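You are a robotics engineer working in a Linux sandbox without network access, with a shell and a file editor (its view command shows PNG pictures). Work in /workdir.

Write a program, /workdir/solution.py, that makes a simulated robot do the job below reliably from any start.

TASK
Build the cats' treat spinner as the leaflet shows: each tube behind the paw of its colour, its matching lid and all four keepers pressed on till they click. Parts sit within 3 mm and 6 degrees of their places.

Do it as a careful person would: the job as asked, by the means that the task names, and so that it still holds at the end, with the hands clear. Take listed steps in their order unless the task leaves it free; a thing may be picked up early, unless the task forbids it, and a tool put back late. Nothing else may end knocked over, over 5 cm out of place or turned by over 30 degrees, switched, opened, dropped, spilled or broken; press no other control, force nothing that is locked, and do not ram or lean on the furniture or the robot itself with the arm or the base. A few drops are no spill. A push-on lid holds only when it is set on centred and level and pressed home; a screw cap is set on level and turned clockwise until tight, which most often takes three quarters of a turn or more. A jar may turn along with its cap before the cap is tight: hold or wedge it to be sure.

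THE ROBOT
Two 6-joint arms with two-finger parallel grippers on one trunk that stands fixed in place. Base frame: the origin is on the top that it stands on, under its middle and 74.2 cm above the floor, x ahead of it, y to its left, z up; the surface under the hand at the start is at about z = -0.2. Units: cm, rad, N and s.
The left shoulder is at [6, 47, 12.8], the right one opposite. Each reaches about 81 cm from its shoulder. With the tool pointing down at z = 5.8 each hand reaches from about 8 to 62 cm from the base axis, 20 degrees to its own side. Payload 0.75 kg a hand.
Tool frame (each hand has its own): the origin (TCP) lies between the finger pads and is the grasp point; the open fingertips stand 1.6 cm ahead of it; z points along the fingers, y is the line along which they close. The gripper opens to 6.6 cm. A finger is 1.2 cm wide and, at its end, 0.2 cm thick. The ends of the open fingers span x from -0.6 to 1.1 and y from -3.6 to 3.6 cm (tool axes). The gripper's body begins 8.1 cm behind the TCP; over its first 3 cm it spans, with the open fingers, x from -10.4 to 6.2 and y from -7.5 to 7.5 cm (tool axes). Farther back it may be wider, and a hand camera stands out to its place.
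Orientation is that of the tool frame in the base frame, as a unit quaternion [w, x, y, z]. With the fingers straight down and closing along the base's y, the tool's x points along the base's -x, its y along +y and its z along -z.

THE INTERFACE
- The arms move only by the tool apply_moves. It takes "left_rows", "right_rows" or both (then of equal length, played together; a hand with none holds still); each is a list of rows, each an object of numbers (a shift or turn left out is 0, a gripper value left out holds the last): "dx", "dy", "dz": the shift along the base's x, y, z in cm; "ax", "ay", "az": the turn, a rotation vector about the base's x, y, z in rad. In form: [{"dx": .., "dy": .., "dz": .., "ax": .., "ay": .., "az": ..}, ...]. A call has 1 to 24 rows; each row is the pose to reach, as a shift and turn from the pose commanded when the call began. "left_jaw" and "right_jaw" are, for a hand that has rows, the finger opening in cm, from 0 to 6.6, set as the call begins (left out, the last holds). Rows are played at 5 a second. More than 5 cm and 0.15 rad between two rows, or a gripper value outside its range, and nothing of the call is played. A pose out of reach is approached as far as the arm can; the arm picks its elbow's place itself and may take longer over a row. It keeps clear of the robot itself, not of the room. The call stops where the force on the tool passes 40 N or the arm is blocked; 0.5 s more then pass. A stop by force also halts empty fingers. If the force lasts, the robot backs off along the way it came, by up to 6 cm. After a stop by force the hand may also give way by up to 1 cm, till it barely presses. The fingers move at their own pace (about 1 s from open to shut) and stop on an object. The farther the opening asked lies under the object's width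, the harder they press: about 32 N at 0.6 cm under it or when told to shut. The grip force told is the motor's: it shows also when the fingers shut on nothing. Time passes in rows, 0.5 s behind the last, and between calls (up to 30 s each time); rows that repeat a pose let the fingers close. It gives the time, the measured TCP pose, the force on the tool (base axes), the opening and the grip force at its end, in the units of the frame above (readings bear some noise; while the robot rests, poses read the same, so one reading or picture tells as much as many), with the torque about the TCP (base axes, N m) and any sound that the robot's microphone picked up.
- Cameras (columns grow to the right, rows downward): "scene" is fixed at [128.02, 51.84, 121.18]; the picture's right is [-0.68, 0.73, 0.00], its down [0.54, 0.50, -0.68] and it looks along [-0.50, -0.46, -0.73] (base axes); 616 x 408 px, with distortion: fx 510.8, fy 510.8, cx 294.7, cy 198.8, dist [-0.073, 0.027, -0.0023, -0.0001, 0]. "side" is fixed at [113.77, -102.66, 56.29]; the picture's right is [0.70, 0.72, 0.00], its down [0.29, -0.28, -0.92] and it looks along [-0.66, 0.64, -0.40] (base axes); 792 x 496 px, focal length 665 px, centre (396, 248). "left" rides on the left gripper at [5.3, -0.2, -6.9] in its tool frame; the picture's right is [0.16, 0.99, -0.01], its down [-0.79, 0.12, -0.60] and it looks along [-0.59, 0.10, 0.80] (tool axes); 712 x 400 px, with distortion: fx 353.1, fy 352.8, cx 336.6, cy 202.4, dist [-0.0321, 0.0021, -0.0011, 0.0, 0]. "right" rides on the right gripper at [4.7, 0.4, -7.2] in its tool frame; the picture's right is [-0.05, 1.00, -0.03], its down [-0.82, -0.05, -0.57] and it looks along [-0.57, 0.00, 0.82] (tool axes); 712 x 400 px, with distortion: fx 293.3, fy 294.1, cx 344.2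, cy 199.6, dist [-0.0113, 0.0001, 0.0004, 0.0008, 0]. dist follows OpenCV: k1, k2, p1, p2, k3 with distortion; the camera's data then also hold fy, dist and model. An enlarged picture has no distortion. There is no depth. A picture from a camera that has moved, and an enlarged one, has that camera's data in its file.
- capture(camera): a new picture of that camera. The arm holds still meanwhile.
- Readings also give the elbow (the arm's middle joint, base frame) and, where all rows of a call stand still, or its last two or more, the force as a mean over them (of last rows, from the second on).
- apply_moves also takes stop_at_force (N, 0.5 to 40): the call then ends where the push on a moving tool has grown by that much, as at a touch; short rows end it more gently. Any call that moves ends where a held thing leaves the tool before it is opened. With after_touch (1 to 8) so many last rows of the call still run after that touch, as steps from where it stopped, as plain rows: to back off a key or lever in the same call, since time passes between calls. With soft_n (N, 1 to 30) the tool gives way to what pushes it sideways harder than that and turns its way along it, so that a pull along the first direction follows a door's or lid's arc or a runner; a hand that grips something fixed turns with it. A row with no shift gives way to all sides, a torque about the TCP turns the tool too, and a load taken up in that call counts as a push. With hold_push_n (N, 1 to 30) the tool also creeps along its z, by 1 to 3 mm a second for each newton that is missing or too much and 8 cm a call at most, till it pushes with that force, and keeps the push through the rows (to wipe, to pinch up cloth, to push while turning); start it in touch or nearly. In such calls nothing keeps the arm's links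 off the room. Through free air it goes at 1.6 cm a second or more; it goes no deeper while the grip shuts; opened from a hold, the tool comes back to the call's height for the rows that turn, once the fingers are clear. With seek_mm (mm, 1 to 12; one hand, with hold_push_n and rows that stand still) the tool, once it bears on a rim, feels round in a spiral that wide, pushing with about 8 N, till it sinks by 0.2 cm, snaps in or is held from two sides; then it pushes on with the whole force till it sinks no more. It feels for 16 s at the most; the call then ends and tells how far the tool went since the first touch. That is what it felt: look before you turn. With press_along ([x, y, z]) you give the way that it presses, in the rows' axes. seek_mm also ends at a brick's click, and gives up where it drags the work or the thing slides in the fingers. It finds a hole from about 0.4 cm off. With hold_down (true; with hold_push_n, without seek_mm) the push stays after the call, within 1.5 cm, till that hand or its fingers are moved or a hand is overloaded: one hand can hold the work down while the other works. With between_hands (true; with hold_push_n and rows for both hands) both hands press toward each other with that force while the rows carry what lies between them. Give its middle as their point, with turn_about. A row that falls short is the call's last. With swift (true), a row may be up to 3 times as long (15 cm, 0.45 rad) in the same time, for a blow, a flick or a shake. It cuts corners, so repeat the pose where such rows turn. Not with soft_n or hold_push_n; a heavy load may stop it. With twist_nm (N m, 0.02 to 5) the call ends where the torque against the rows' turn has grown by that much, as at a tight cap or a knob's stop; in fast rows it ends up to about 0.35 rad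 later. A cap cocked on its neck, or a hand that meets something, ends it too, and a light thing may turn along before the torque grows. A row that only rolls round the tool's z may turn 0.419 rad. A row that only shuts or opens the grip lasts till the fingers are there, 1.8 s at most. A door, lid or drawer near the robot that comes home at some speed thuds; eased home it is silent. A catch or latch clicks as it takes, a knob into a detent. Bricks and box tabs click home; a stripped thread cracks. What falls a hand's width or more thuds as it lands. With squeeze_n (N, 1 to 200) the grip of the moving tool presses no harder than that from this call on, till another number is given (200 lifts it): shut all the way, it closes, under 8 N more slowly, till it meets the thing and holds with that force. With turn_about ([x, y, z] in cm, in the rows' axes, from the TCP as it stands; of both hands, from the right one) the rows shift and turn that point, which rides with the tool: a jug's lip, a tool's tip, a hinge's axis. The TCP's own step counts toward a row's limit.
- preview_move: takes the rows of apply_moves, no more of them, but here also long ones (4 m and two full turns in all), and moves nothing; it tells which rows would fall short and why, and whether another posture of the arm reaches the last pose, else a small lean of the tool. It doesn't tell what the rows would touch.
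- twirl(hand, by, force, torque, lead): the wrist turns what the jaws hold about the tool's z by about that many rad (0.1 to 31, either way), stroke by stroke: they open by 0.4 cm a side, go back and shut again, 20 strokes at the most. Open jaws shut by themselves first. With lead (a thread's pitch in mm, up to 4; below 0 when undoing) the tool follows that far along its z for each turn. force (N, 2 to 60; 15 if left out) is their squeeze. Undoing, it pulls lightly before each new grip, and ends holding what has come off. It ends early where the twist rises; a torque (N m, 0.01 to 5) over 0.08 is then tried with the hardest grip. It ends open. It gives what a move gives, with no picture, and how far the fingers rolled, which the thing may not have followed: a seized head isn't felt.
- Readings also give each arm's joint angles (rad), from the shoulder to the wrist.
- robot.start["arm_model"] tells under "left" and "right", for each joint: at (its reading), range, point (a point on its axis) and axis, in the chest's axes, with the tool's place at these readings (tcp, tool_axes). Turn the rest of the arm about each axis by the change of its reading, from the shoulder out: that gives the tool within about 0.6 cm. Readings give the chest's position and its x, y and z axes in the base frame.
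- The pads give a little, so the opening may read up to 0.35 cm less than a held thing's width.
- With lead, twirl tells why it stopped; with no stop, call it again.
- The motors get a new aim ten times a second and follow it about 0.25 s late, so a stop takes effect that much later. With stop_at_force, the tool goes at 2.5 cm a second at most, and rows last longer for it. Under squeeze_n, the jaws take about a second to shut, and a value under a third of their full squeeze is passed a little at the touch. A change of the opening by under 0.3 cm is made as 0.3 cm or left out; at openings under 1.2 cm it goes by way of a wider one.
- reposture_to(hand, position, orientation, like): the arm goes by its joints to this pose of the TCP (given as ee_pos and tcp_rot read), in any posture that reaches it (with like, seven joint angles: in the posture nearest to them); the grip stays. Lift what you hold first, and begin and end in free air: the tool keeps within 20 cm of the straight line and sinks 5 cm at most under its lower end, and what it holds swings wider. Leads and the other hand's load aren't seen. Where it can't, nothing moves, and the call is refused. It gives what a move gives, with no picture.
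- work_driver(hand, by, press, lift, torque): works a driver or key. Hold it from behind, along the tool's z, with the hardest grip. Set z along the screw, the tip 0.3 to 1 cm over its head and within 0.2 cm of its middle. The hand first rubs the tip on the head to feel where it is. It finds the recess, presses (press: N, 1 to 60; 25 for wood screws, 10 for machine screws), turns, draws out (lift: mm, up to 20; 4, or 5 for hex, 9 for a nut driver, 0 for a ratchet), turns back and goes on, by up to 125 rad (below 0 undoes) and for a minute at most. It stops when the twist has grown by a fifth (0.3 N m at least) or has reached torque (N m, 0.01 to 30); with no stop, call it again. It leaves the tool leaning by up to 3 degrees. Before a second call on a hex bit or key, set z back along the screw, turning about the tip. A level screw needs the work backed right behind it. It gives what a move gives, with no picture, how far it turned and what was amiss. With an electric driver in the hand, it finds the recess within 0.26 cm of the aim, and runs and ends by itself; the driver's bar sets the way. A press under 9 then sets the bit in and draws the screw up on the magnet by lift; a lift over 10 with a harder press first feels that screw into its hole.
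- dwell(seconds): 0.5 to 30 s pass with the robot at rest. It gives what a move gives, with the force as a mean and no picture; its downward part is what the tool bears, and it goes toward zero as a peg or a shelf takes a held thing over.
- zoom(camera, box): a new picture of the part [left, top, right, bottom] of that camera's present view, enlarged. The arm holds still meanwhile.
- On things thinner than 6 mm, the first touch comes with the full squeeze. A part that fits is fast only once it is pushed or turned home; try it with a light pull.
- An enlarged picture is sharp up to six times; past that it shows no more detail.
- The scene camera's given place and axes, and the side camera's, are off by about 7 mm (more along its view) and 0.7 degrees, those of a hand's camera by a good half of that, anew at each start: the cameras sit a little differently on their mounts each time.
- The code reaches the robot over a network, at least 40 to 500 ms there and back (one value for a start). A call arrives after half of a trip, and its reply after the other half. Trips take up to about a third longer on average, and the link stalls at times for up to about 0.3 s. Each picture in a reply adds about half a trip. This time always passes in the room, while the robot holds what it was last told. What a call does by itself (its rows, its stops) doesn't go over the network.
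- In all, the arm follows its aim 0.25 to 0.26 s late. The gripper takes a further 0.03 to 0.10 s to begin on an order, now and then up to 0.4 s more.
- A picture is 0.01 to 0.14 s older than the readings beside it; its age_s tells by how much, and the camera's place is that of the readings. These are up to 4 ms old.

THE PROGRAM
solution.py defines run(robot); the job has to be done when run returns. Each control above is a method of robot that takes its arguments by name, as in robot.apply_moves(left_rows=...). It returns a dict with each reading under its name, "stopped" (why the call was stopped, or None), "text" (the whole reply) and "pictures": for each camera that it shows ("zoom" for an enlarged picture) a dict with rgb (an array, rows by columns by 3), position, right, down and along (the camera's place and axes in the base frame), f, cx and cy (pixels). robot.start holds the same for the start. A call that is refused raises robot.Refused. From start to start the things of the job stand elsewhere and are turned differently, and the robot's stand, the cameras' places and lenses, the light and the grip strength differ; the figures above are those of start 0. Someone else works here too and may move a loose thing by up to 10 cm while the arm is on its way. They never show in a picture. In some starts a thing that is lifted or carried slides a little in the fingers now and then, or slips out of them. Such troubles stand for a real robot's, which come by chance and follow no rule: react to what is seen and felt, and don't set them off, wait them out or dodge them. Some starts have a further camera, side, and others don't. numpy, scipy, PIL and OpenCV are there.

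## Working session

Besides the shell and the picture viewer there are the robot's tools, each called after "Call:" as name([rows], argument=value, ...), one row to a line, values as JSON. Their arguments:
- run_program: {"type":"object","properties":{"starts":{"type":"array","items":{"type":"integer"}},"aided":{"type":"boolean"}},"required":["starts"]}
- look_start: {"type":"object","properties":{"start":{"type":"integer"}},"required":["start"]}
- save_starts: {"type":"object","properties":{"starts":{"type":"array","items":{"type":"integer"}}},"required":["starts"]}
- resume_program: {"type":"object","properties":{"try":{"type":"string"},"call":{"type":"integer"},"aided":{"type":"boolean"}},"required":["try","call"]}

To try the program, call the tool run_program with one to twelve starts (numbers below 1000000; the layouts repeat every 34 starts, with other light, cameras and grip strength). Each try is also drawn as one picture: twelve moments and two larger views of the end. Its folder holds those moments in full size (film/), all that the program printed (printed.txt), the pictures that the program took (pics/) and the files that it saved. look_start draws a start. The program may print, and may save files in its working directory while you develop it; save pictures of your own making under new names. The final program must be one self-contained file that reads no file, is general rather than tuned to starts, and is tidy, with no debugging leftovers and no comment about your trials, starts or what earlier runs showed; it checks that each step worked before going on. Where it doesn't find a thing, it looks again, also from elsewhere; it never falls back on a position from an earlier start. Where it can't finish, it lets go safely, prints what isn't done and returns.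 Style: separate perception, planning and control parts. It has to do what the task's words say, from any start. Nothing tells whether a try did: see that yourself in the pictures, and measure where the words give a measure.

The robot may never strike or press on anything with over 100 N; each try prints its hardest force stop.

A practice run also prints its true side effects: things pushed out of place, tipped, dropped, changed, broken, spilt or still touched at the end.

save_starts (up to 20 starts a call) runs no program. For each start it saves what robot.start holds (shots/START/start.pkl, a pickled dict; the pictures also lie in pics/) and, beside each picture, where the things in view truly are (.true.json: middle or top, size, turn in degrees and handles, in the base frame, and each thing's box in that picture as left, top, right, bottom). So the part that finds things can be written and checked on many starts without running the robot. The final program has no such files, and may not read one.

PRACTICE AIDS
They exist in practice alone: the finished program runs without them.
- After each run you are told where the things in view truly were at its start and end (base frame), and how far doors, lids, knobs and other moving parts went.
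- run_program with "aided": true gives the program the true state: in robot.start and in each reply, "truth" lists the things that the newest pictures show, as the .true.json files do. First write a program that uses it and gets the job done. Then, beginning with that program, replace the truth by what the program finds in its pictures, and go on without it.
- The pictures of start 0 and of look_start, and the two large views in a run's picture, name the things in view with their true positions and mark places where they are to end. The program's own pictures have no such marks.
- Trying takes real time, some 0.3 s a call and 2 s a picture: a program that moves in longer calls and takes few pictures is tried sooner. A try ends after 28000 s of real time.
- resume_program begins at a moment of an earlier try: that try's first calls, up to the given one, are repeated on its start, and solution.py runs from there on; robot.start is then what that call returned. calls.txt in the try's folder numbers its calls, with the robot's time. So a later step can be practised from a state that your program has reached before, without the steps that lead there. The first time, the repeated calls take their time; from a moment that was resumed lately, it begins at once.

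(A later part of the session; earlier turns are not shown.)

```bash
cd /workdir; cat src/40_scene*
```

```text
# ======================================================================================
# Perception: the scene
# ======================================================================================

PLAIN = {"board": 0.6, "tray": 0.4}  # the merit of a thing that is plainly seen


class Trouble(Exception):
    """A step did not work out."""


def disc(centre, reach, heights=(0,)):
    return np.array([np.r_[centre[:2], z] + reach * turn(Z * k * np.pi / 6)[0]
                     for k in range(12) for z in heights])


def spun(local, centre, span=360, step=10):
    """A pose, turned about the vertical in steps of degrees and put over a point."""
    return [pose((*centre[:2], 0), turn(Z * angle * DEG)) @ local
            for angle in np.arange(-span / 2, span / 2, step)]


class Scene:
    """Where everything is, as far as the pictures have shown it."""

    def __init__(self, robot):
        self.hands = {side: Hand(robot, side) for side in SHOULDERS}
        self.cameras = [Camera(robot, name) for name in ("scene", "side")
                        if name in robot.start["pictures"]]
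        self.table = Frame()
        self.table.believe(pose(-0.4 * Z), 0.5 * Z, 0)
        for camera in self.cameras:
            camera.believe(camera.local, 0.8, 0.011)
        self.things, self.lost, self.board, self.trays, self.hues = [], [], None, {}, {}

    def of_kind(self, *kinds):
        return [thing for thing in self.things if thing.kind in kinds]

    @property
    def holder(self):
        return next((hand for hand in self.hands.values() if hand.held), None)

    @property
    def limbs(self):
        return [body for hand in self.hands.values() for body in hand.bodies]

    @property
    def landmarks(self):
        """The things that stand still and whose shapes are known exactly."""
        return [thing for thing in self.of_kind("board", "tray", *RESTS)
                if self.table in thing.lineage()]

    @property
    def loose_parts(self):
        return [part for part in self.of_kind(*RESTS) if part.parent is self.table]

    def lose(self, part):
        """Takes a part off the list, and keeps in mind where it was last."""
        if self.holder and self.holder.held is part:
            self.holder.held = None
        part.attach(self.table, part.world)
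        self.things.remove(part)
        self.lost.append(part)

    def far_views(self, points):
        return [camera.view(points, self.limbs) for camera in self.cameras]

    def floor(self, places):
        """How high over the table a part would lie at these places."""
        heights = np.zeros(np.shape(places)[:-1])
        for thing in self.of_kind("board", "tray"):
            over = np.all(np.abs(thing.own(places)[..., :2]) < thing.shape.high[:2], axis=-1)
            heights[over] = thing.size * (BOARD_TOP if thing is self.board else TRAY_FLOOR)
        return heights

    def respin(self, views, tube):
        """Only its small pins show how a tube is turned, so every turn is tried."""
        start, belief, trials = tube.local, tube.cov, []
        for angle in range(0, 180, 30):
            tube.believe(start @ rest(0, Z, wrap(angle, 180)), 0, 0)
            tube.cov[5, 5] = 0.03
            align(views, [tube], self.things, tube, 200)
            refine(views, [tube], self.things, [tube], (2.0,))
            trials.append((support(views, tube, self.things)[0] + 0.02 * (not angle), tube.local))
        tube.local = tube.mean = max(trials, key=lambda trial: trial[0])[1]
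        tube.cov = belief

    def agreement(self, views):
        """How well some views bear out all the landmarks that they should show."""
        shares, weights = np.transpose([support(views, body, self.things) for body in self.landmarks])
        return (shares @ weights + 4) / (weights.sum() + 10)

    def look(self, hand, points, loose):
        """Fits the loose things, the hand and what it holds to new pictures of a place."""
        far, close = self.far_views(points), [hand.camera.view(blinds=self.limbs)]
        DEV.record(self, hand, far, close, loose)
        marks, held = self.landmarks, [hand.held] if hand.held else []
        frames = [*loose, hand.grip, hand.tool, *self.cameras]
        needed = [body for body in loose + held if body.kind != "tray"]

        def fit():
            for frame in loose:
                align(far, [b for b in marks if frame in b.lineage()], self.things, frame, 600)
            align(close, marks, self.things, hand.tool)
            align(far + close, held, self.things, hand.grip, 1000)
            refine(far + close, marks + held, self.things, frames, (5.0, 2.5))
            for body in needed:
                if body.kind == "tube" and body.parent is not self.board:
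                    self.respin(far + close, body)
            refine(far + close, marks + held, self.things, frames, (1.2,))
            return np.array([support(far + close, body, self.things)[0] for body in needed]
                            + [1.4 * self.agreement(close)])

        shares = fit()
        if np.any(shares < 0.72):
            narrow = [(frame, frame.local, frame.fitted_cov) for frame in frames + held]
            for frame in [*loose, hand.grip, hand.tool]:
                frame.local, frame.cov = frame.mean, 12 * frame.cov
            wide = fit()
            if wide.sum() > shares.sum() + 0.1:
                DEV.note('  WIDE', shares, wide)
                shares = wide
            else:
                for frame, *kept in narrow:
                    frame.local, frame.fitted_cov = kept
        DEV.looked(self, hand, far + close, loose, shares[-1] / 1.4)
        for body, share in zip(needed, shares):
            if share < 0.33 and self.board not in body.lineage()[1:]:
                if body in self.loose_parts:
                    self.lose(body)
                raise Trouble(f"the {body.kind} is not seen where it should be")
        if shares[-1] > 0.62:
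            hand.learn()


class Surveyor:
    """Finds the things of a scene as they are laid out."""

    def __init__(self, scene):
        self.scene, self.views, self.glances = scene, [], []

    def merit(self, views, body):
        """How well the views and glances bear a body out; what is little seen counts for less."""
        share, seen = support(self.with_glances(views), body, self.scene.things + [body])
        return share * seen / (seen + 8)

    def fit(self, views, body, *spreads):
        views, screens = self.with_glances(views), self.scene.things + [body]
        body.believe(body.local, *spreads)
        align(views, [body], screens, body, 600)
        refine(views, [body], screens, [body])
        return body

    def with_glances(self, views):
        return views + [view for view in self.close_views if view not in views]

    def candidates(self, views, model, poses, reach, step, count, tipping=0.0, sizing=0.0):
        """Copies of a model, fitted where the views show something like it."""
        found = []
        for _, local in sweep(views, model, poses, reach, step, count):
            twist = min(0.2, 1.0 / length(model.shape.high[:2]))
            found.append(self.fit(views, model.twin(local), (step, step, tipping),
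                                  (tipping, tipping, twist), sizing))
        return found

    @property
    def close_views(self):
        return [view for _, view in self.glances]

    def is_free(self, body):
        """Whether a body has its place to itself."""
        others = [thing for thing in self.scene.things if thing is not body and thing.kind != "tray"]
        return all(thing.distance(body.skin()).min() > -0.25 < body.distance(thing.skin()).min()
                   and length(thing.centre - body.centre) > 1.2 for thing in others)

    def adopt(self, views, candidates, least):
        """Adds the best of the candidates to the scene, if it is good enough."""
        merits = {body: self.merit(views, body) for body in candidates
                  if body not in self.scene.things and self.is_free(body)}
        best = max(merits, key=merits.get, default=None)
        DEV.note('adopt', candidates and candidates[0].kind, np.sort(list(merits.values()))[::-1][:3], best and best.place)
        if best is None or merits[best] < least:
            return None
        self.scene.things.append(best)
        if best.shape.tone in WARM:
            self.sort_colours(views, best)
        return best

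    def sort_colours(self, views, part):
        """Of two loose parts of a kind that have warm colours, the yellower is the yellow one."""
        colours = [sample(trace.view.rgb, (trace.pixels - 3 * trace.normal)[None])[0]
                   for trace in trace_all(views, [part], self.scene.things)]
        if colours:
            self.scene.hues[part] = np.median(hue_saturation_value(np.vstack(colours))[0])
        pair = [other for other in self.scene.loose_parts
                if other.kind == part.kind and other in self.scene.hues]
        shapes = sorted((other.shape for other in pair), key=lambda shape: WARM.index(shape.tone))
        for other, shape in zip(sorted(pair, key=self.scene.hues.get), shapes):
            DEV.note('hue', other.kind, other.shape.tone, shape.tone, self.scene.hues[other])
            other.shape = shape

    def adjust(self):
        """Makes the cameras, the table's height and the things agree with each other."""
        scene, bodies = self.scene, self.scene.landmarks
        for body in bodies:
            if body.kind in RESTS:
                body.size, tipping = scene.board.size, 0.06 if body.kind == "keeper" else 0.004
                body.believe(body.local, (3, 3, 0.06), (tipping, tipping, 0.1))
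            else:
                body.believe(body.local, (3, 3, 0.02), 0.1 * Z, 0.03)
        refine(self.views + self.close_views, bodies, scene.things,
               [scene.table, *scene.cameras, *bodies, *(hand.tool for hand, _ in self.glances)])

    def aim_camera(self, view, board, sightings):
        """Turns a camera so that the board falls on the likeliest of its sightings of it."""
        camera, trials = view.frame, []
        given, cov = camera.mean, camera.cov
        for sighting in [board, *sightings]:
            swing = np.cross(*unit(np.array([sighting.centre, board.centre]) - given[:3, 3]))
            camera.believe(moved(given, np.r_[0, 0, 0, swing]), 0.5, 0.004)
            camera.cov[2, 2] = 9
            align([view], [board], [board], camera)
            refine([view], [board], [board], [camera])
            trials.append((self.merit([view], board) - 30 * length(swing) ** 2, camera.local))
        merit, camera.local = max(trials, key=lambda trial: trial[0])
        camera.mean, camera.cov = given, cov
        return merit

    def find_board(self, middle):
        """Seeks the board in each fixed camera, then brings the cameras into line on it."""
        scene, sightings, merits = self.scene, [], {}
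        for view in scene.far_views(disc(middle, 38)):
            sightings.append([])
            for size in (0.96, 1.04):
                model = Body("board", board_shape(), parent=scene.table, size=size)
                poses = spun(rest(0), middle, step=5)
                sightings[-1] += self.candidates([view], model, poses, 30, 0.6, 3, sizing=0.03)
            merits |= {trial: self.merit([view], trial) for trial in sightings[-1]}
        board = max(merits, key=merits.get)
        if merits[board] < 0.35:
            return False
        self.views = scene.far_views(disc(board.place, 22))
        agreement = lambda body: sum(map(self.aim_camera, self.views, [body] * 2, sightings))
        scene.board = max([board, board.twin(board.local @ rest(0, Z, 180))], key=agreement)
        agreement(scene.board)
        scene.things.append(scene.board)
        self.adjust()
        return True

    def find_tray(self, side):
        scene, found = self.scene, []
        middle = scene.board.place + 4 * X + 32 * np.sign(SHOULDERS[side]) * Y
        views = scene.far_views(disc(middle, 32))
        holders = side == "right"
        for size in [scene.board.size] if holders else np.linspace(0.93, 1.07, 6):
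            model = Body("tray", tray_shape(holders), parent=scene.table, size=size)
            poses = spun(rest(0), middle, 360 if holders else 90, 3)
            found += self.candidates(views, model, poses, 20, 0.6, 6 if holders else 2, sizing=0.01)
        scene.trays[side] = self.adopt(views, found, 0.1)
        if not scene.trays[side]:
            raise Trouble(f"the {side} tray is not to be seen")
        return scene.trays[side]

    def find_bystander(self, kind, shape, middle, reach, least):
        """Seeks round a place for a big thing that the arms have to keep clear of."""
        views = self.scene.far_views(disc(middle, reach + 14, (0, shape.high[2])))
        model, poses = Body(kind, shape, parent=self.scene.table), spun(rest(0), middle, 80, 4)
        self.adopt(views, self.candidates(views, model, poses, reach, 1.0, 6, sizing=0.03), least)

    def lacking(self, sides=tuple(KIT)):
        """A model for each part of the kit that the scene does not hold."""
        scene = self.scene
        return [model for side in sides for kind, shape, number in KIT[side]
                for model in [Body(kind, shape, parent=scene.table, gauge=scene.board)]
                * (number - sum(part.shape.tone == shape.tone for part in scene.of_kind(kind)))]

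    def find_standing(self, side, views, least):
        """Seeks the lacking parts as they are laid out: standing on their tray."""
        tray, lacking, found = self.scene.trays[side], self.lacking([side]), {}
        for model in lacking:
            if model not in found:
                poses = model.resting(RESTS[model.kind][0], (*tray.place[:2], tray.size * TRAY_FLOOR), 15)
                found[model] = self.candidates(
                    views, model, poses, 16, 0.25, 4 if side == "left" else 18,
                    tipping=0.06 if model.kind == "keeper" else 0.01)
            self.adopt(views, found[model], least)

    def tray_views(self, side):
        place = self.scene.trays[side].place
        return self.scene.far_views(np.r_[disc(place, 17), disc(place, 10, (14,))])

    def begin(self):
        """Finds what the fixed cameras show."""
        if not any(self.find_board(WORK_CENTRE + shift * Y) for shift in (0, -25, 25)):
            raise Trouble("the board is not to be seen")
        for side in KIT:
            self.find_tray(side)
            views = self.tray_views(side)
            self.views += views
            self.adjust()
            self.find_standing(side, views, 0.3)
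            self.adjust()
        board, tray = self.scene.board, self.scene.trays["right"]
        self.find_bystander("leaflet", leaflet_shape(), board.place - 20 * X, 28, 0.1)
        self.find_bystander("basket", basket_shape(), tray.place - (20, 32, 0), 14, 0.22)

    def glance(self, hand):
        """Adds what a hand's camera shows from where it is."""
        twin = hand.frozen()
        view = twin.camera.view(blinds=twin.fingers)
        for tries in (5000, 1500):
            align([view], self.scene.landmarks, self.scene.things, twin.tool, tries)
        refine([view], self.scene.landmarks, self.scene.things, [twin.tool])
        self.glances.append((twin, view))

    def complete(self):
        """Checks and sharpens the survey with the glances, and fixes the cameras' poses."""
        scene = self.scene
        DEV.record(self)
        self.adjust()
        for part in scene.of_kind(*RESTS):
            share, seen = support(self.close_views, part, scene.things)
            if self.merit(self.views, part) < 0.4 or (share < 0.4 and seen > 10):
                DEV.note('WEED', part.kind, part.place, share, seen)
                scene.things.remove(part)
        for side in KIT:
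            if self.lacking([side]):
                self.find_standing(side, self.tray_views(side), 0.38)
        self.adjust()
        DEV.drawn(scene, self.views + self.close_views, 'survey')
        for camera in scene.cameras:
            camera.believe(camera.local, 0.05, 0.0004)
        for hand, view in self.glances:
            DEV.note('glance', hand.side, scene.agreement([view]), hand.tool.offset()[:6] * [1, 1, 1, 57, 57, 57])
            if scene.agreement([view]) > 0.45:
                hand.learn()
        paws = self.read_paws()
        self.views, self.glances = [], []
        return paws

    def read_paws(self):
        """The paws' colours along the board, told apart by how much redder than green they are."""
        board, redness = self.scene.board, np.zeros(3)
        spots = np.array(list(itertools.product(*[np.linspace(-1.2, 1.2, 9)] * 2, [BOARD_TOP])))
        stickers = carry(board.world, board.size * np.array(
            [spots + ((k - 1) * PITCH, PAW_ROW, 0) for k in range(3)]))
        for view in self.views + self.close_views:
            points, eye = stickers.reshape(-1, 3), view.world[:3, 3]
            hidden = np.any([body.hides(points, eye) for body in self.scene.things], axis=0)
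            if view in self.close_views:
                hidden |= np.any([body.hides(points, eye) for body in view.blinds], axis=0)
            shown = (view.shows(points) & ~hidden).reshape(3, -1)
            tint = (view.colours(points) @ (1, -1, 0)).reshape(3, -1)
            redness += np.sum(shown * (tint - np.median(tint[shown] if shown.any() else 0)), axis=1)
        DEV.note('paws', redness)
        return [("teal", "yellow", "orange")[rank] for rank in redness.argsort().argsort()]


class Searcher(Surveyor):
    """Finds things again that have been moved, dropped or shifted in the fingers."""

    def views_of(self, thing):
        """Pictures that show the thing: earlier ones if there are, else new ones."""
        scene = self.scene
        views = {view.frame: view for view in self.views if view.shows(thing.skin()).mean() > 0.9}
        if len(views) == len(scene.cameras):
            return list(views.values())
        self.views += scene.far_views(np.r_[disc(thing.place, 19), disc(thing.place, 12, (16,))])
        return self.views[-len(scene.cameras):]

    def follow_base(self, base):
        """Brings the board or a tray up to date, however far it has been pushed."""
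        scene, views = self.scene, self.views_of(base)
        if self.merit(views, self.fit(views, base, (0.3, 0.3, 0), 0.03 * Z)) > PLAIN[base.kind]:
            return
        views, k = scene.far_views(disc(base.place, 30)), scene.things.index(base)
        scene.things.remove(base)
        poses = spun(rest(base.local[2, 3]), base.place, step=4)
        found = self.candidates(views, base.twin(base.local), poses, 14, 0.6, 6)
        best = max([base, *found], key=lambda body: self.merit(views, body) + 0.04 * (body is base))
        DEV.note('follow', base.kind, difference(base.local, best.local), self.merit(views, best))
        base.local = best.local
        scene.things.insert(k, base)

    def check(self):
        """Looks at everything again, and gives up the parts that are no longer where they were."""
        scene, self.views, self.glances = self.scene, [], []
        for base in scene.of_kind("board", "tray"):
            self.follow_base(base)
        for part in [thing for thing in scene.landmarks if thing.kind in RESTS]:
            views = self.views_of(part)
            if part.parent is scene.table:
                trial = self.fit(views, part, (0.3, 0.3, 0.05), (0.03, 0.03, 0.1))
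                gone = self.merit(views, trial) < 0.38
            else:
                shares, seen = np.transpose([support([view], part, scene.things) for view in views])
                gone = shares.max() < 0.25 and seen.sum() > 30
            if gone:
                DEV.note('GONE', part.kind, part.place, self.merit(views, part))
                scene.lose(part)

    def find_held(self, hand):
        """Seeks the pose of a part that has slid or swung between the fingers."""
        scene, part, start, found = self.scene, hand.held, hand.grip.local, []
        views = [*scene.far_views(disc(part.centre, 9, part.centre[2] + np.array([-8, 8]))),
                 hand.camera.view(blinds=scene.limbs)]
        down = -hand.tool.world[2, :3]
        for angle, sag in itertools.product(range(-80, 81, 16), (0, 1.5)):
            hand.grip.believe(shifted(start, sag * down) @ rest(0, Y, angle), (0.6, 0.1, 0.6), 0.12)
            align(views, [part], scene.things, hand.grip, 600)
            refine(views, [part], scene.things, [hand.grip])
            found.append((self.merit(views, part) - abs(angle) / 1000, hand.grip.local))
        merit, best = max(found, key=lambda entry: entry[0])
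        hand.grip.local = best if merit > 0.4 else start
        DEV.note('held', merit, to_twist(inverse(start) @ best))

    def polish(self, views, body):
        """Fits copies from scattered starts, since the body may lean on something."""
        random, top = np.random.default_rng(0), self.merit(views, body)
        for _ in range(16):
            centre = pose(body.size * (body.shape.low + body.shape.high) / 2)
            step = from_twist(random.normal(0, np.repeat((0.4, 0.2), 3)))
            trial = self.fit(views, body.twin(body.local @ centre @ step @ inverse(centre)), 0.5, 0.15)
            if self.merit(views, trial) > top and self.is_free(trial):
                body, top = trial, self.merit(views, trial)
        return body

    def find_astray(self, model, middle, guesses):
        """Seeks a part round a place, however it lies; gives a merit, the part and its views."""
        scene = self.scene
        views = scene.far_views(disc(middle, 17, (0, 14)))
        found = [self.fit(views, model.twin(inverse(scene.table.world) @ guess), 0.3, 0.08)
                 for guess in guesses]
        floors = np.unique(scene.floor([disc(middle, reach) for reach in (0, 7, 14)]))
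        for floor, way in itertools.product(floors, RESTS[model.kind]):
            poses = model.resting(way, (*middle[:2], floor), 20 if model.kind in PRESSED else 10)
            for group in filter(None, (views, self.close_views[-1:])):
                found += self.candidates(group, model, poses, 15, 0.35, 3, tipping=0.1)
        found = sorted(filter(self.is_free, found), key=lambda body: -self.merit(views, body))
        found = [self.polish(views, body) for body in found[:3]]
        best = max(found, key=lambda body: self.merit(views, body), default=None)
        DEV.note('astray', np.array([self.merit(views, body) for body in found]))
        if best is None or self.merit(views, best) < 0.33:
            return 0.0, None, views
        centre = pose(best.size * (best.shape.low + best.shape.high) / 2)
        around = best.centre + 2.5 * (best.skin() - best.centre)
        views = scene.far_views(around) + [hand.camera.view(around, hand.fingers) for hand, _ in self.glances[-1:]]
        found = [self.fit(views, best.twin(best.local @ centre @ rest(0, X, angle) @ inverse(centre)), 0.15, 0.06)
                 for angle in (0, 180)]
        best = max(found, key=lambda body: self.merit(views, body))
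        DEV.note('FOUND', best.kind, best.place, lean(best.world) / DEG, np.array([self.merit(views, b) for b in found]), DEV.true(scene, best)); DEV.drawn(scene, views, 'astray', [best])
        return self.merit(views, best), best, views
```

```bash
cd /workdir; cat src/50_planning*
```

```text
# ======================================================================================
# Planning
# ======================================================================================

STAND_OFF, CRUISING_HEIGHT = 5.0, 18.5
TILTS = np.array([0, 12, 24, 33, 42, 50, 60, 75, 90, 105, 120, 132, 144, 162]) * DEG
DEPTHS = {"upright": BOARD_TOP - SOCKET_FLOOR, "tube": SLOT_DEPTH + 0.3, "keeper": TONGUE_SIZE[2],
          "lid": LID_DEPTH}
BEARABLE = {"tube": 3.5, "lid": 2.3}  # the most that the way to a seat should cost
CRAMPS = ((0.8, np.inf), (2, np.inf), (3.1, 10), (3.8, 1.5), (4.6, 0.8), (6, 0.4), (8, 0.2),
          (11, 0.1))  # what it costs a spot that something stands this far from it
EITHER_HAND = [("left", "right")] * 4 + [("left",), ("right",)]
LIFTS = {kind: depth + 2 for kind, depth in DEPTHS.items()}


@dataclass(eq=False)
class Seat:
    """A place for a part: on the board, or on the part in another seat."""
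    kind: str
    tone: str
    offset: np.ndarray
    base: "Seat" = None
    part: Body = None
    depot: np.ndarray = None
    clicked: bool = False
    steps: int = 0
    presses: int = 0

    @property
    def done(self):
        return self.part is not None and (self.clicked or self.kind not in PRESSED)

    def frame(self, board):
        return Frame(pose(board.size * self.offset), self.base.part if self.base else board)

    def on_board(self, board):
        return pose(board.size * (self.offset + (self.base.offset if self.base else 0)))

    def takes(self, part):
        return (part.kind, part.shape.tone) == (self.kind, self.tone)

    def holds(self, part, board):
        """Whether the part lies in this seat."""
        miss = inverse(self.frame(board).world) @ part.world
        twist = wrap(heading(miss[:, 0]), 2 * np.pi / SYMMETRY[self.kind])
        slant = abs(miss[2, 0]) if self.kind == "tube" else lean(miss)
        return self.takes(part) and length(miss[:3, 3]) < 0.45 and max(slant, abs(twist)) < 9 * DEG


def leaflet_seats(board, paws):
    """All seats in the leaflet's order; each row is filled from its far end."""
    axle = SOCKET_FLOOR + UPRIGHT_SIZE[2] - SLOT_DEPTH + PIN_RADIUS
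    uprights = [Seat("upright", "wood", (k - 1.5) * PITCH * X + SOCKET_FLOOR * Z) for k in range(4)]
    tubes = [Seat("tube", colour, (k - 1) * PITCH * X + axle * Z) for k, colour in enumerate(paws)]
    for row in (uprights, tubes):
        row.sort(key=lambda seat: -length(seat.frame(board).place - SHOULDERS["right"]))
    keepers = [Seat("keeper", "dark", UPRIGHT_SIZE[2] * Z, seat) for seat in uprights]
    lids = [Seat("lid", seat.tone, (TUBE_HEIGHT - AXLE_HEIGHT - LID_DEPTH) * Z, seat)
            for seat in tubes]
    return uprights + tubes + keepers + lids


@dataclass
class Grasps:
    """Tool poses in a part's axes, ordered by azimuth, with the widths between the pads."""
    tools: np.ndarray
    widths: np.ndarray
    costs: np.ndarray


@dataclass
class Transfer:
    """One hand takes a part by a grasp and puts it at a goal."""
    part: Body
    side: str
    grasp: np.ndarray
    width: float
    goal: np.ndarray
    final: bool
    cost: float


def pinches(kind, across):
    """Where fingertips can take a part: width, range of heights, lead past its axis, and cost."""
    if kind == "upright":
        width, lead = (UPRIGHT_SIZE[0], 1.2) if across else (UPRIGHT_SIZE[1], 0.33)
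        return [(width, low, low + 1, lead, 0.1 * low) for low in (3.4, 5, 7, 9, 11)]
    if kind == "tube":
        return [(2 * TUBE_RADIUS, low, low + 1, 0.8, cost)
                for low, cost in ((2.1, 0.3), (1.3, 0), (-1, 0.3))]
    if kind == "keeper":
        return [(CAP_SIZE[0], 0.5, 1.1, 0.35, 0.3) if across else (CAP_SIZE[1], 0.15, 1.1, 0.35, 0)]
    return [(2 * LID_RADIUS, 0.3, 1.1, 0.65, 0)]


def slant_costs(tools):
    tilt = np.arccos(np.clip(-tools[..., 2, 2], -1, 1))
    return np.where(tilt < 92 * DEG, 0.5 * tilt ** 2 + np.minimum(tilt, 1.2) ** 4, np.inf)


def grasps_on(part, palm):
    count, found = 24 if part.kind in ("tube", "lid") else 4, []
    for k, tilt in itertools.product(range(count), np.r_[TILTS, -TILTS[1:]]):
        azimuth, sine = 2 * np.pi * k / count, np.sin(tilt)
        for width, low, high, lead, cost in pinches(part.kind, across=k % 2):
            height = (part.size * low + abs(sine) / 2 if abs(tilt) < 91 * DEG
                      else part.size * high - abs(sine) / 2)
            tip = turns(Z, azimuth) @ (lead * sine, 0, height)
            tool = tilted_tool(tip, azimuth, tilt) @ pose(-FINGER_TIP * Z)
            fingers = carry(tool, finger_skin(part.size * width + 0.5)) / part.size
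            skin = carry(inverse(tool), part.size * part.shape.skin)
            if palm.distance(skin).min() < 0.8 or part.shape.distance(fingers).min() < 0.15:
                cost = np.inf
            found.append((tool, part.size * width, cost + 0.8 * (tilt < 0)))
    return Grasps(*map(np.array, zip(*found)))


def grasps_on_board(board):
    """The board is taken by the wood between two empty sockets."""
    found = []
    for k, azimuth, tilt in itertools.product((-1, 0, 1), (-90 * DEG, 90 * DEG), TILTS[:4]):
        tip = board.size * np.array([k * PITCH, 0, BOARD_TOP]) - 0.9 * Z
        tool = tilted_tool(tip + np.sin(tilt) * np.sign(azimuth) * Y, azimuth, tilt)
        found.append((tool @ pose(-FINGER_TIP * Z), board.size * (PITCH - 1.5), 2 * tilt ** 2 + 0.6 * abs(k)))
    return Grasps(*map(np.array, zip(*found)))


def grasp_in(hand):
    """The grasp that a hand has, in all the turns that leave the part looking the same."""
    count = SYMMETRY[hand.held.kind]
    tools = [rest(0, Z, 360 * k / count) @ inverse(hand.held.world) @ hand.tool.world
             for k in range(count)]
    return Grasps(np.array(tools), np.full(count, hand.width), np.zeros(count))


def touches_on(part):
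    """Fingertips on top of a keeper, or on a lid on either side of its hole."""
    top, opening = part.size * part.shape.high[2], 2.3 if part.kind == "lid" else 0.0
    found = [(tilted_tool((top + 0.5 * np.sin(tilt)) * Z, azimuth, tilt)
              @ pose(-FINGER_TIP * Z), opening, tilt ** 2)
             for azimuth, tilt in itertools.product(np.arange(24) * 15 * DEG, TILTS[:6])]
    return Grasps(*map(np.array, zip(*found)))


FINGER_SKIN = np.unique(finger_shape(1).skin, axis=0)


def finger_skin(opening):
    one = FINGER_SKIN + np.multiply.outer(opening / 2, Y)[..., None, :]
    return np.concatenate([one, one * (1, -1, 1)], axis=-2)


def spread(frames, points):
    """Points, carried by each of many frames."""
    return points @ np.swapaxes(frames[:, :3, :3], 1, 2) + frames[:, None, :3, 3]


def crowding(room, least, ample):
    return np.where(room < least, np.inf, 2 * ramp(room, ample, least) ** 2)


def stations_of(tools, kind):
    """Where a tool is as it grips, when it has lifted the part, and as it comes or goes."""
    return np.array([tools, pose(LIFTS.get(kind, 0) * Z) @ tools, tools @ pose(-STAND_OFF * Z),
                     tools @ pose(-1.5 * Z)])


def strain(postures):
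    return crowding(joint_room(postures), 0.04, 0.35) + 0.03 * postures[..., 5] ** 2


def cheapest(transfers):
    return min(transfers, key=lambda transfer: transfer.cost)


def costs_to_go(stopovers, putting, detour):
    """From the grasps' costs at stopovers and at a seat: the cheapest way on from each."""
    in_hand, remaining = putting.min(axis=1), []
    for _ in range(3):
        remaining = [detour + (costs.min(axis=1) + in_hand).min() for costs in stopovers]
        for costs, onward in zip(stopovers, remaining):
            in_hand = np.minimum(in_hand, costs.min(axis=1) + onward)
    return remaining


class Planner:
    """Chooses grasps, stopovers and routes. The more doubt it has, the more its choices vary."""

    def __init__(self, scene):
        self.scene, self.known_grasps, self.doubt = scene, {}, 0
        self.random = np.random.default_rng(0)

    def grasps(self, part):
        if part.kind not in self.known_grasps:
            self.known_grasps[part.kind] = grasps_on(part, self.scene.hands["right"].palm.shape)
        return self.known_grasps[part.kind]

    def obstacles(self, *but):
        return [TRUNK] + [thing for thing in self.scene.things
                          if thing not in but and self.scene.table in thing.lineage()]

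    def clearance(self, points, obstacles, enough=4.0):
        """For each set of points, how near it comes to the table or to an obstacle."""
        flat = points.reshape(-1, 3)
        gaps = np.minimum(flat[:, 2] - self.scene.table.place[2], enough)
        low, high = points.min(axis=1), points.max(axis=1)
        for thing in obstacles:
            skin = thing.skin()
            least, most = skin.min(axis=0) - enough, skin.max(axis=0) + enough
            sets = np.all((high > least) & (low < most), axis=1)
            near = np.flatnonzero(np.repeat(sets, points.shape[1]))
            near = near[np.all((flat[near] > least) & (flat[near] < most), axis=1)]
            if len(near):
                gaps[near] = np.minimum(gaps[near], thing.distance(flat[near]))
        return gaps.reshape(points.shape[:2]).min(axis=1)

    def link_clearance(self, side, postures, obstacles):
        frames = link_poses(side, postures)
        skins = [spread(frames[k], shape.skin) for k, shape in LINK_SHAPES.items()]
        return self.clearance(np.concatenate(skins, axis=1), obstacles)

    def room(self, hand, postures, load, obstacles):
        """How near the arm, or the points that ride on its tool, come to anything."""
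        skins = spread(hand.errors.tools(postures), np.r_[hand.palm.shape.skin, load])
        return np.minimum(self.clearance(skins, obstacles),
                          self.link_clearance(hand.side, postures, obstacles))

    def hand_costs(self, stations, openings, obstacles, live):
        """How cramped the fingers and the palm are along the stations of the live grasps."""
        costs = np.where(live, 0, np.inf)
        for tools, share in zip(stations, (1, 0.2, 0.2, 0.2)):
            live = np.isfinite(costs)
            fingers = spread(tools[live], finger_skin(openings[live]))
            costs[live] += share * crowding(self.clearance(fingers, obstacles, 1), 0.02, 0.6) / 2
            live = np.isfinite(costs)
            palms = spread(tools[live], self.scene.hands["right"].palm.shape.skin)
            costs[live] += share * crowding(self.clearance(palms, obstacles, 2), 0.4, 2.0)
        return costs

    def grasp_costs(self, part, grasps, place, obstacles, play=0.4):
        """For both hands and each grasp, how awkward it is with the part at this place."""
        stations = stations_of(place @ grasps.tools, part.kind)
        postures = [hand.errors.postures(stations) for hand in self.scene.hands.values()]
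        costs = (grasps.costs + slant_costs(stations[0])) / 2 + strain(np.array(postures)).max(axis=1)
        costs += self.random.uniform(0, 0.3 * min(self.doubt, 4), costs.shape)
        costs += self.hand_costs(stations, grasps.widths + play, obstacles,
                                 np.isfinite(costs).any(axis=0))
        for side, own, joints in zip(SHOULDERS, costs, postures):
            live = np.isfinite(own)
            room = [self.link_clearance(side, joints[k, live], obstacles) for k in (0, 2)]
            own[live] += crowding(np.minimum(*room), 0.8, 3.0)
        return costs.reshape(2, SYMMETRY[part.kind], -1)

    def transfer(self, part, grasps, taking, putting, goal, final=True):
        """The best transfer, given the grasps' costs at its two ends."""
        costs = taking.min(axis=1) + putting.min(axis=1)
        side, k = np.unravel_index(costs.argmin(), costs.shape)
        take, put = (ends[side, :, k].argmin() * costs.shape[1] + k for ends in (taking, putting))
        return Transfer(part, list(SHOULDERS)[side], grasps.tools[take], grasps.widths[take],
                        goal @ grasps.tools[put] @ inverse(grasps.tools[take]), final, costs[side, k])

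    def holds(self, part):
        """The grasps by which a part can be moved from where it is, and their costs."""
        hand = self.scene.holder
        if hand and hand.held is part:
            costs = np.full((2, SYMMETRY[part.kind], 1), np.inf)
            costs[list(SHOULDERS).index(hand.side), 0] = 0
            return grasp_in(hand), costs
        grasps = self.grasps(part)
        return grasps, self.grasp_costs(part, grasps, part.world, self.obstacles(part), 0.7)

    def reach_costs(self, hand, points, obstacles):
        """How awkward it is for a hand to bring its fingertips to each of many points."""
        azimuths, tilts = heading((points - SHOULDERS[hand.side]).T), TILTS[[0, 2, 3, 4, 5, 6]]
        tools = np.array([tilted_tool(point, azimuth, tilt)
                          for point, azimuth in zip(points, azimuths) for tilt in tilts])
        postures = hand.errors.postures(tools.reshape(-1, 4, 4))
        costs = strain(postures) + slant_costs(tools.reshape(-1, 4, 4))
        live = np.isfinite(costs)
        costs[live] += crowding(self.room(hand, postures[live], [-8 * Z], obstacles), 0.8, 3.0)
        return costs.reshape(-1, len(tilts)).min(axis=1)

    def free_spots(self, part, wishes, aside):
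        """For each wish, a roomy level spot that these hands reach; aside, off the board."""
        scene, obstacles = self.scene, self.obstacles(part)
        hull = ConvexHull(np.vstack([thing.skin()[:, :2] for thing in obstacles])).equations
        spots = np.array(list(itertools.product(range(27, 66), range(-60, 60), [0.0])))
        spots = spots[np.all(spots[:, :2] @ hull[:, :2].T + hull[:, 2] < -2, axis=1)]
        spots[:, 2] = scene.table.place[2] + scene.floor(spots)
        level = np.ptp(scene.floor(spots[:, None] + disc(Z, 2.3)), axis=1) < 0.1
        spots = spots[level & (scene.board.distance(spots) > (5 if aside else -np.inf))]
        cramp = 0.015 * length(spots - scene.board.place)
        for camera in scene.cameras:
            hidden = [thing.hides(spots + 1.2 * Z, camera.place) for thing in obstacles]
            cramp += 0.4 * (np.any(hidden, axis=0) | ~camera.covers(spots))
        for radius, cost in CRAMPS:
            ring = spots[:, None] + disc(Z, radius, (0.5, 4, 8))
            cramp[self.clearance(ring, obstacles, 1) < 0.4] += cost
        spots, cramp, chosen = spots[np.isfinite(cramp)], cramp[np.isfinite(cramp)], []
        height = max(np.ptp(part.shape.skin[:, 2]), 2)
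        reaches = {side: self.reach_costs(hand, spots + height * Z, obstacles)
                   for side, hand in scene.hands.items()}
        for wish in wishes:
            costs = cramp + sum(reaches[side] for side in wish)
            if np.isfinite(costs).any():
                chosen.append(spots[costs.argmin()])
                cramp[length(spots - chosen[-1]) < 4.5] = np.inf
        return chosen

    def stopovers(self, part, wishes, aside=False):
        """Poses in which a part can be put down and taken anew."""
        ways = RESTS[part.kind][:1 + (lean(part.world) > 25 * DEG)]
        places = np.array([place for spot in self.free_spots(part, wishes, aside) for way in ways
                           for place in part.resting(way, spot, 45)]).reshape(-1, 4, 4)
        skins = spread(places, part.size * part.shape.skin) + 0.5 * Z
        return places[self.clearance(skins, self.obstacles(part), 1) > 0.35]

    @contextlib.contextmanager
    def imagining(self, seats):
        """Within it, the scene is as it will be once these seats are filled."""
        scene, parts = self.scene, {}
        for seat in seats:
            for part in list(filter(seat.takes, scene.loose_parts))[:not seat.part]:
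                parts[part] = part.local
                part.parent, part.local = scene.board, seat.on_board(scene.board)
        try:
            yield
        finally:
            for part, local in parts.items():
                part.parent, part.local = scene.table, local

    def depot(self, part, seat, earlier):
        """Where to lay a part ready now, if the spinner will later bar its way between the arms."""
        goal, grasps = self.scene.board.world @ seat.on_board(self.scene.board), self.grasps(part)
        with self.imagining(earlier), contextlib.suppress(Trouble):
            if self.next_transfer([part], goal).cost - self.holds(part)[1].min() < BEARABLE[part.kind]:
                return None
        places, costs = self.stopovers(part, [("right",)] * 8, aside=True), 0
        for filled in ([], earlier):
            with self.imagining(filled):
                costs += np.array([self.grasp_costs(part, grasps, place, self.obstacles(part))[1].min()
                                   for place in places])
        DEV.note('depot', np.min(costs), places[np.argmin(costs)][:3, 3])
        return places[np.argmin(costs)] if np.isfinite(costs).any() else None

    def next_transfer(self, parts, seat):
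        """The first leg of the best way to bring one of the parts to a seat, or to put it by."""
        usual, holds = self.grasps(parts[0]), {part: self.holds(part) for part in parts}
        part = min(parts, key=lambda part: holds[part][1].min() + 3 * lean(part.world))
        (grasps, taking), obstacles, legs = holds[part], self.obstacles(part), []
        if seat is not None:
            putting = direct = self.grasp_costs(part, usual, seat, obstacles)
            if grasps is not usual:
                direct = self.grasp_costs(part, grasps, seat, obstacles)
            legs = [self.transfer(each, *holds[each], direct, seat) for each in parts]
            DEV.note('plan', part.kind, 'take', taking.min(axis=(1, 2)), 'put', putting.min(axis=(1, 2)), 'direct', cheapest(legs).cost)
        detour = 1.5 if grasps is usual else 3.0
        if not legs or cheapest(legs).cost > taking.min() + putting.min() + detour:
            places = self.stopovers(part, EITHER_HAND, aside=seat is None)
            regrasps = [self.grasp_costs(part, usual, place, obstacles) for place in places]
            remaining = (map(lean, places) if seat is None
                         else costs_to_go(regrasps, putting, detour))
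            for place, there, onward in zip(places, regrasps, remaining):
                if grasps is not usual:
                    there = self.grasp_costs(part, grasps, place, obstacles)
                legs.append(self.transfer(part, grasps, taking, there, place, False))
                legs[-1].cost += onward
        if not legs or np.isinf(cheapest(legs).cost):
            raise Trouble(f"no hand can bring the {part.kind} to its place")
        return cheapest(legs)

    def in_place(self, part, grasps):
        """The best of some ways to touch a part where it is."""
        costs = self.grasp_costs(part, grasps, part.world, self.obstacles(part))
        if np.isinf(costs.min()):
            raise Trouble(f"no hand can get at the {part.kind}")
        return self.transfer(part, grasps, costs, costs, part.world)

    def arm_costs(self, hand, tools, lift, obstacles):
        """How awkward tool poses are for an arm's joints, and for its links among tall things."""
        costs = strain(hand.errors.postures(pose(lift * Z) @ tools))
        tall = [thing for thing in obstacles if thing.skin()[:, 2].max() > 16]
        live = np.isfinite(costs)
        for batch in np.array_split(np.argwhere(live), 1 + live.sum() // 3000):
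            postures = hand.errors.postures(tools[tuple(batch.T)])
            costs[tuple(batch.T)] += crowding(self.link_clearance(hand.side, postures, tall), 1.2, 3.5)
        return costs

    def seat_strains(self, places):
        """For many poses of the board, how awkward its keepers and lids would be to put on."""
        board, total = self.scene.board, 0
        shapes = {kind: shape for row in KIT.values() for kind, shape, _ in row}
        built = [Body(seat.kind, shapes[seat.kind], seat.on_board(board), board, board.size)
                 for seat in leaflet_seats(board, COLOURS)]
        for k, part in enumerate(built):
            if part.kind in PRESSED:
                grasps = self.grasps(part)
                costs = grasps.costs + slant_costs(grasps.tools) + self.hand_costs(
                    stations_of(part.world @ grasps.tools, part.kind), grasps.widths + 0.4,
                    built[:k], grasps.tools[:, 2, 2] < -0.6) + (grasps.tools[:, 2, 2] > -0.7)
                tools = places[:, None] @ (part.local @ grasps.tools[np.isfinite(costs)])
                detours = {"left": 7} if part.kind == "keeper" else {"right": 1.5}
                total += np.min([
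                    (self.arm_costs(hand, tools, LIFTS[part.kind], self.obstacles(board))
                     + costs[np.isfinite(costs)]).min(axis=1, initial=12) + detours.get(side, 0)
                    for side, hand in self.scene.hands.items()], axis=0) ** 1.5
        return total

    def board_transfer(self, origin):
        """The slide that brings all of the board's seats well within reach, if it needs one."""
        board = self.scene.board
        others, handles = self.obstacles(board), grasps_on_board(board)
        steps = np.array(list(itertools.product(np.arange(-12, 4, 1.5), np.arange(-12, 7, 1.5),
                                                [0], [0], [0], np.arange(-54, 55, 9) * DEG)))
        ways = np.array([[moved(board.world, share * step) for step in steps] for share in (0, 0.5, 1)])
        rim = board.size * board.shape.pieces[::3, :3] * (1, 1, 0) + 1.2 * Z
        gaps = np.array([self.clearance(spread(way, rim), others, 1.2) for way in ways])
        free = gaps.min(axis=0) >= np.minimum(gaps[0], 1.15)
        places, stays = ways[-1, free], ~steps[free].any(axis=1)
        away = np.array([difference(origin, place) for place in places])
        extent = np.maximum(length(away[:, :3]) / 4.6, np.abs(away[:, 5]) / (28 * DEG))
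        hopes = 0.7 * ~stays + 0.4 * extent + 1.0 * (extent > 1) + self.seat_strains(places)
        taking = self.grasp_costs(board, handles, board.world, others)
        best = Transfer(board, "", None, 0, None, False, hopes[stays][0])
        DEV.note('board stays', best.cost)
        for k in np.argsort(hopes):
            if hopes[k] >= best.cost:
                break
            putting = self.grasp_costs(board, handles, places[k], others)
            slide = self.transfer(board, handles, taking, putting, places[k])
            slide.cost = hopes[k] + 0.2 * slide.cost
            best = cheapest([best, slide])
        DEV.note('board plan', best.cost, best.final and difference(board.world, best.goal)[[0, 1, 5]] * [1, 1, 57])
        return best if best.final else None

    def viewpoint(self, side, place):
        """A posture in which a hand's camera has a place in view, clear of the fingers."""
        hand, azimuth = self.scene.hands[side], heading(place - SHOULDERS[side])
        choices = np.array(list(itertools.product(np.arange(-5, 55, 5) * DEG, (28, 34, 40))))
        sight = turn(-14 * DEG * Y) @ Z
        tools = np.array([tilted_tool(place, azimuth, tilt) @ pose(-hand.camera.local[:3, 3] - far * sight)
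                          for tilt, far in choices])
        postures = hand.errors.postures(tools)
        room = self.room(hand, postures, finger_skin(WIDEST), self.obstacles())
        costs = strain(postures) + crowding(room, 3, 4) + choices[:, 0] + 0.03 * np.abs(choices[:, 1] - 34)
        return postures[costs.argmin()] if np.isfinite(costs.min()) else None

    def opening(self, part, tool, width):
        """How far to open round a part: as much room inside the fingers as outside."""
        if part is self.scene.board:
            return min(width + 0.8, WIDEST)
        openings = np.minimum(width + np.arange(0.6, 2.3, 0.2), WIDEST)
        room = self.clearance(carry(tool, finger_skin(openings)), self.obstacles(part), 1)
        return float(openings[np.minimum((openings - width) / 2, room + 2 * (room > room[0] - 0.01)).argmax()])

    def route(self, hand, end, opening):
        """Postures that lead a hand, with what it holds, to another posture through free air."""
        ends = np.array([hand.joints, end])
        other = next(other for other in self.scene.hands.values() if other is not hand)
        obstacles = self.obstacles() + other.bodies
        load = finger_skin(opening)
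        if hand.held:
            load = np.r_[load, carry(inverse(hand.tool.world), hand.held.skin())]

        def toll(first, second):
            """The lengths of straight legs; where room is short they count many times over."""
            spans = length((first - second) * LEVERS)
            postures = np.linspace(first, second, 4 + int(spans.max() / 2.2)).reshape(-1, 6)
            rooms = self.room(hand, postures, load, obstacles)
            away = length(hand.errors.tools(postures)[:, None, :3, 3] - tools[:, :3, 3])
            least = np.minimum((np.minimum(slack, 0.8) + 0.08 * away).min(axis=1) - 0.35, 1.2)
            weights = np.where(rooms < least, np.inf, 1 + 12 * ramp(rooms, 3.5, 0.5) ** 2)
            return (spans + 0.01) * weights.reshape(-1, spans.size).mean(axis=0)

        def exits(tool, posture):
            """Ways out of a posture; on long trips, those that rise over all parts cost less."""
            shifts = self.random.uniform((-0.8, -0.8, 0.2), (0.8, 0.8, 1.3), (40, 3))
            shifts *= np.linspace(2, 22, 40)[:, None]
            straight = np.kron((3, 6, 9, 12, 15, 18), np.c_[Z, -tool[:3, 2]]).T
            vias = hand.errors.postures([shifted(tool, shift) for shift in np.r_[shifts, straight]])
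            vias = np.r_[vias, vias[:20], np.tile(posture, (8, 1))]
            vias[-28:, 1] -= self.random.uniform(0.08, 0.35, 28)
            vias = np.r_[[posture], within_range(vias, 0.1)]
            lowest = spread(hand.errors.tools(vias), load)[..., 2].min(axis=1)
            return vias, toll(vias, posture) + 4 * trip * np.maximum(CRUISING_HEIGHT - lowest, 0)

        tools, slack = hand.errors.tools(ends), self.room(hand, ends, load, obstacles)
        trip = ramp(length((hand.joints - end) * LEVERS), 5, 15)
        (outs, out_tolls), (ins, in_tolls) = map(exits, tools, ends)
        hopes = out_tolls[:, None] + in_tolls + length((outs[:, None] - ins) * LEVERS)
        best, way = np.inf, None
        for _ in range(150):
            i, k = np.unravel_index(hopes.argmin(), hopes.shape)
            if hopes[i, k] >= best:
                break
            total = out_tolls[i] + in_tolls[k] + toll(outs[i], ins[k])[0]
            if total < best:
                best, way = total, [outs[i]] * bool(i) + [ins[k]] * bool(k) + [end]
            hopes[i] += 3
            hopes[:, k] += 3
            hopes[i, k] = np.inf
        if way is None:
            raise Trouble("there is no free way for the arm")
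        DEV.note('  route', _, len(way), slack, best)
        return way
```

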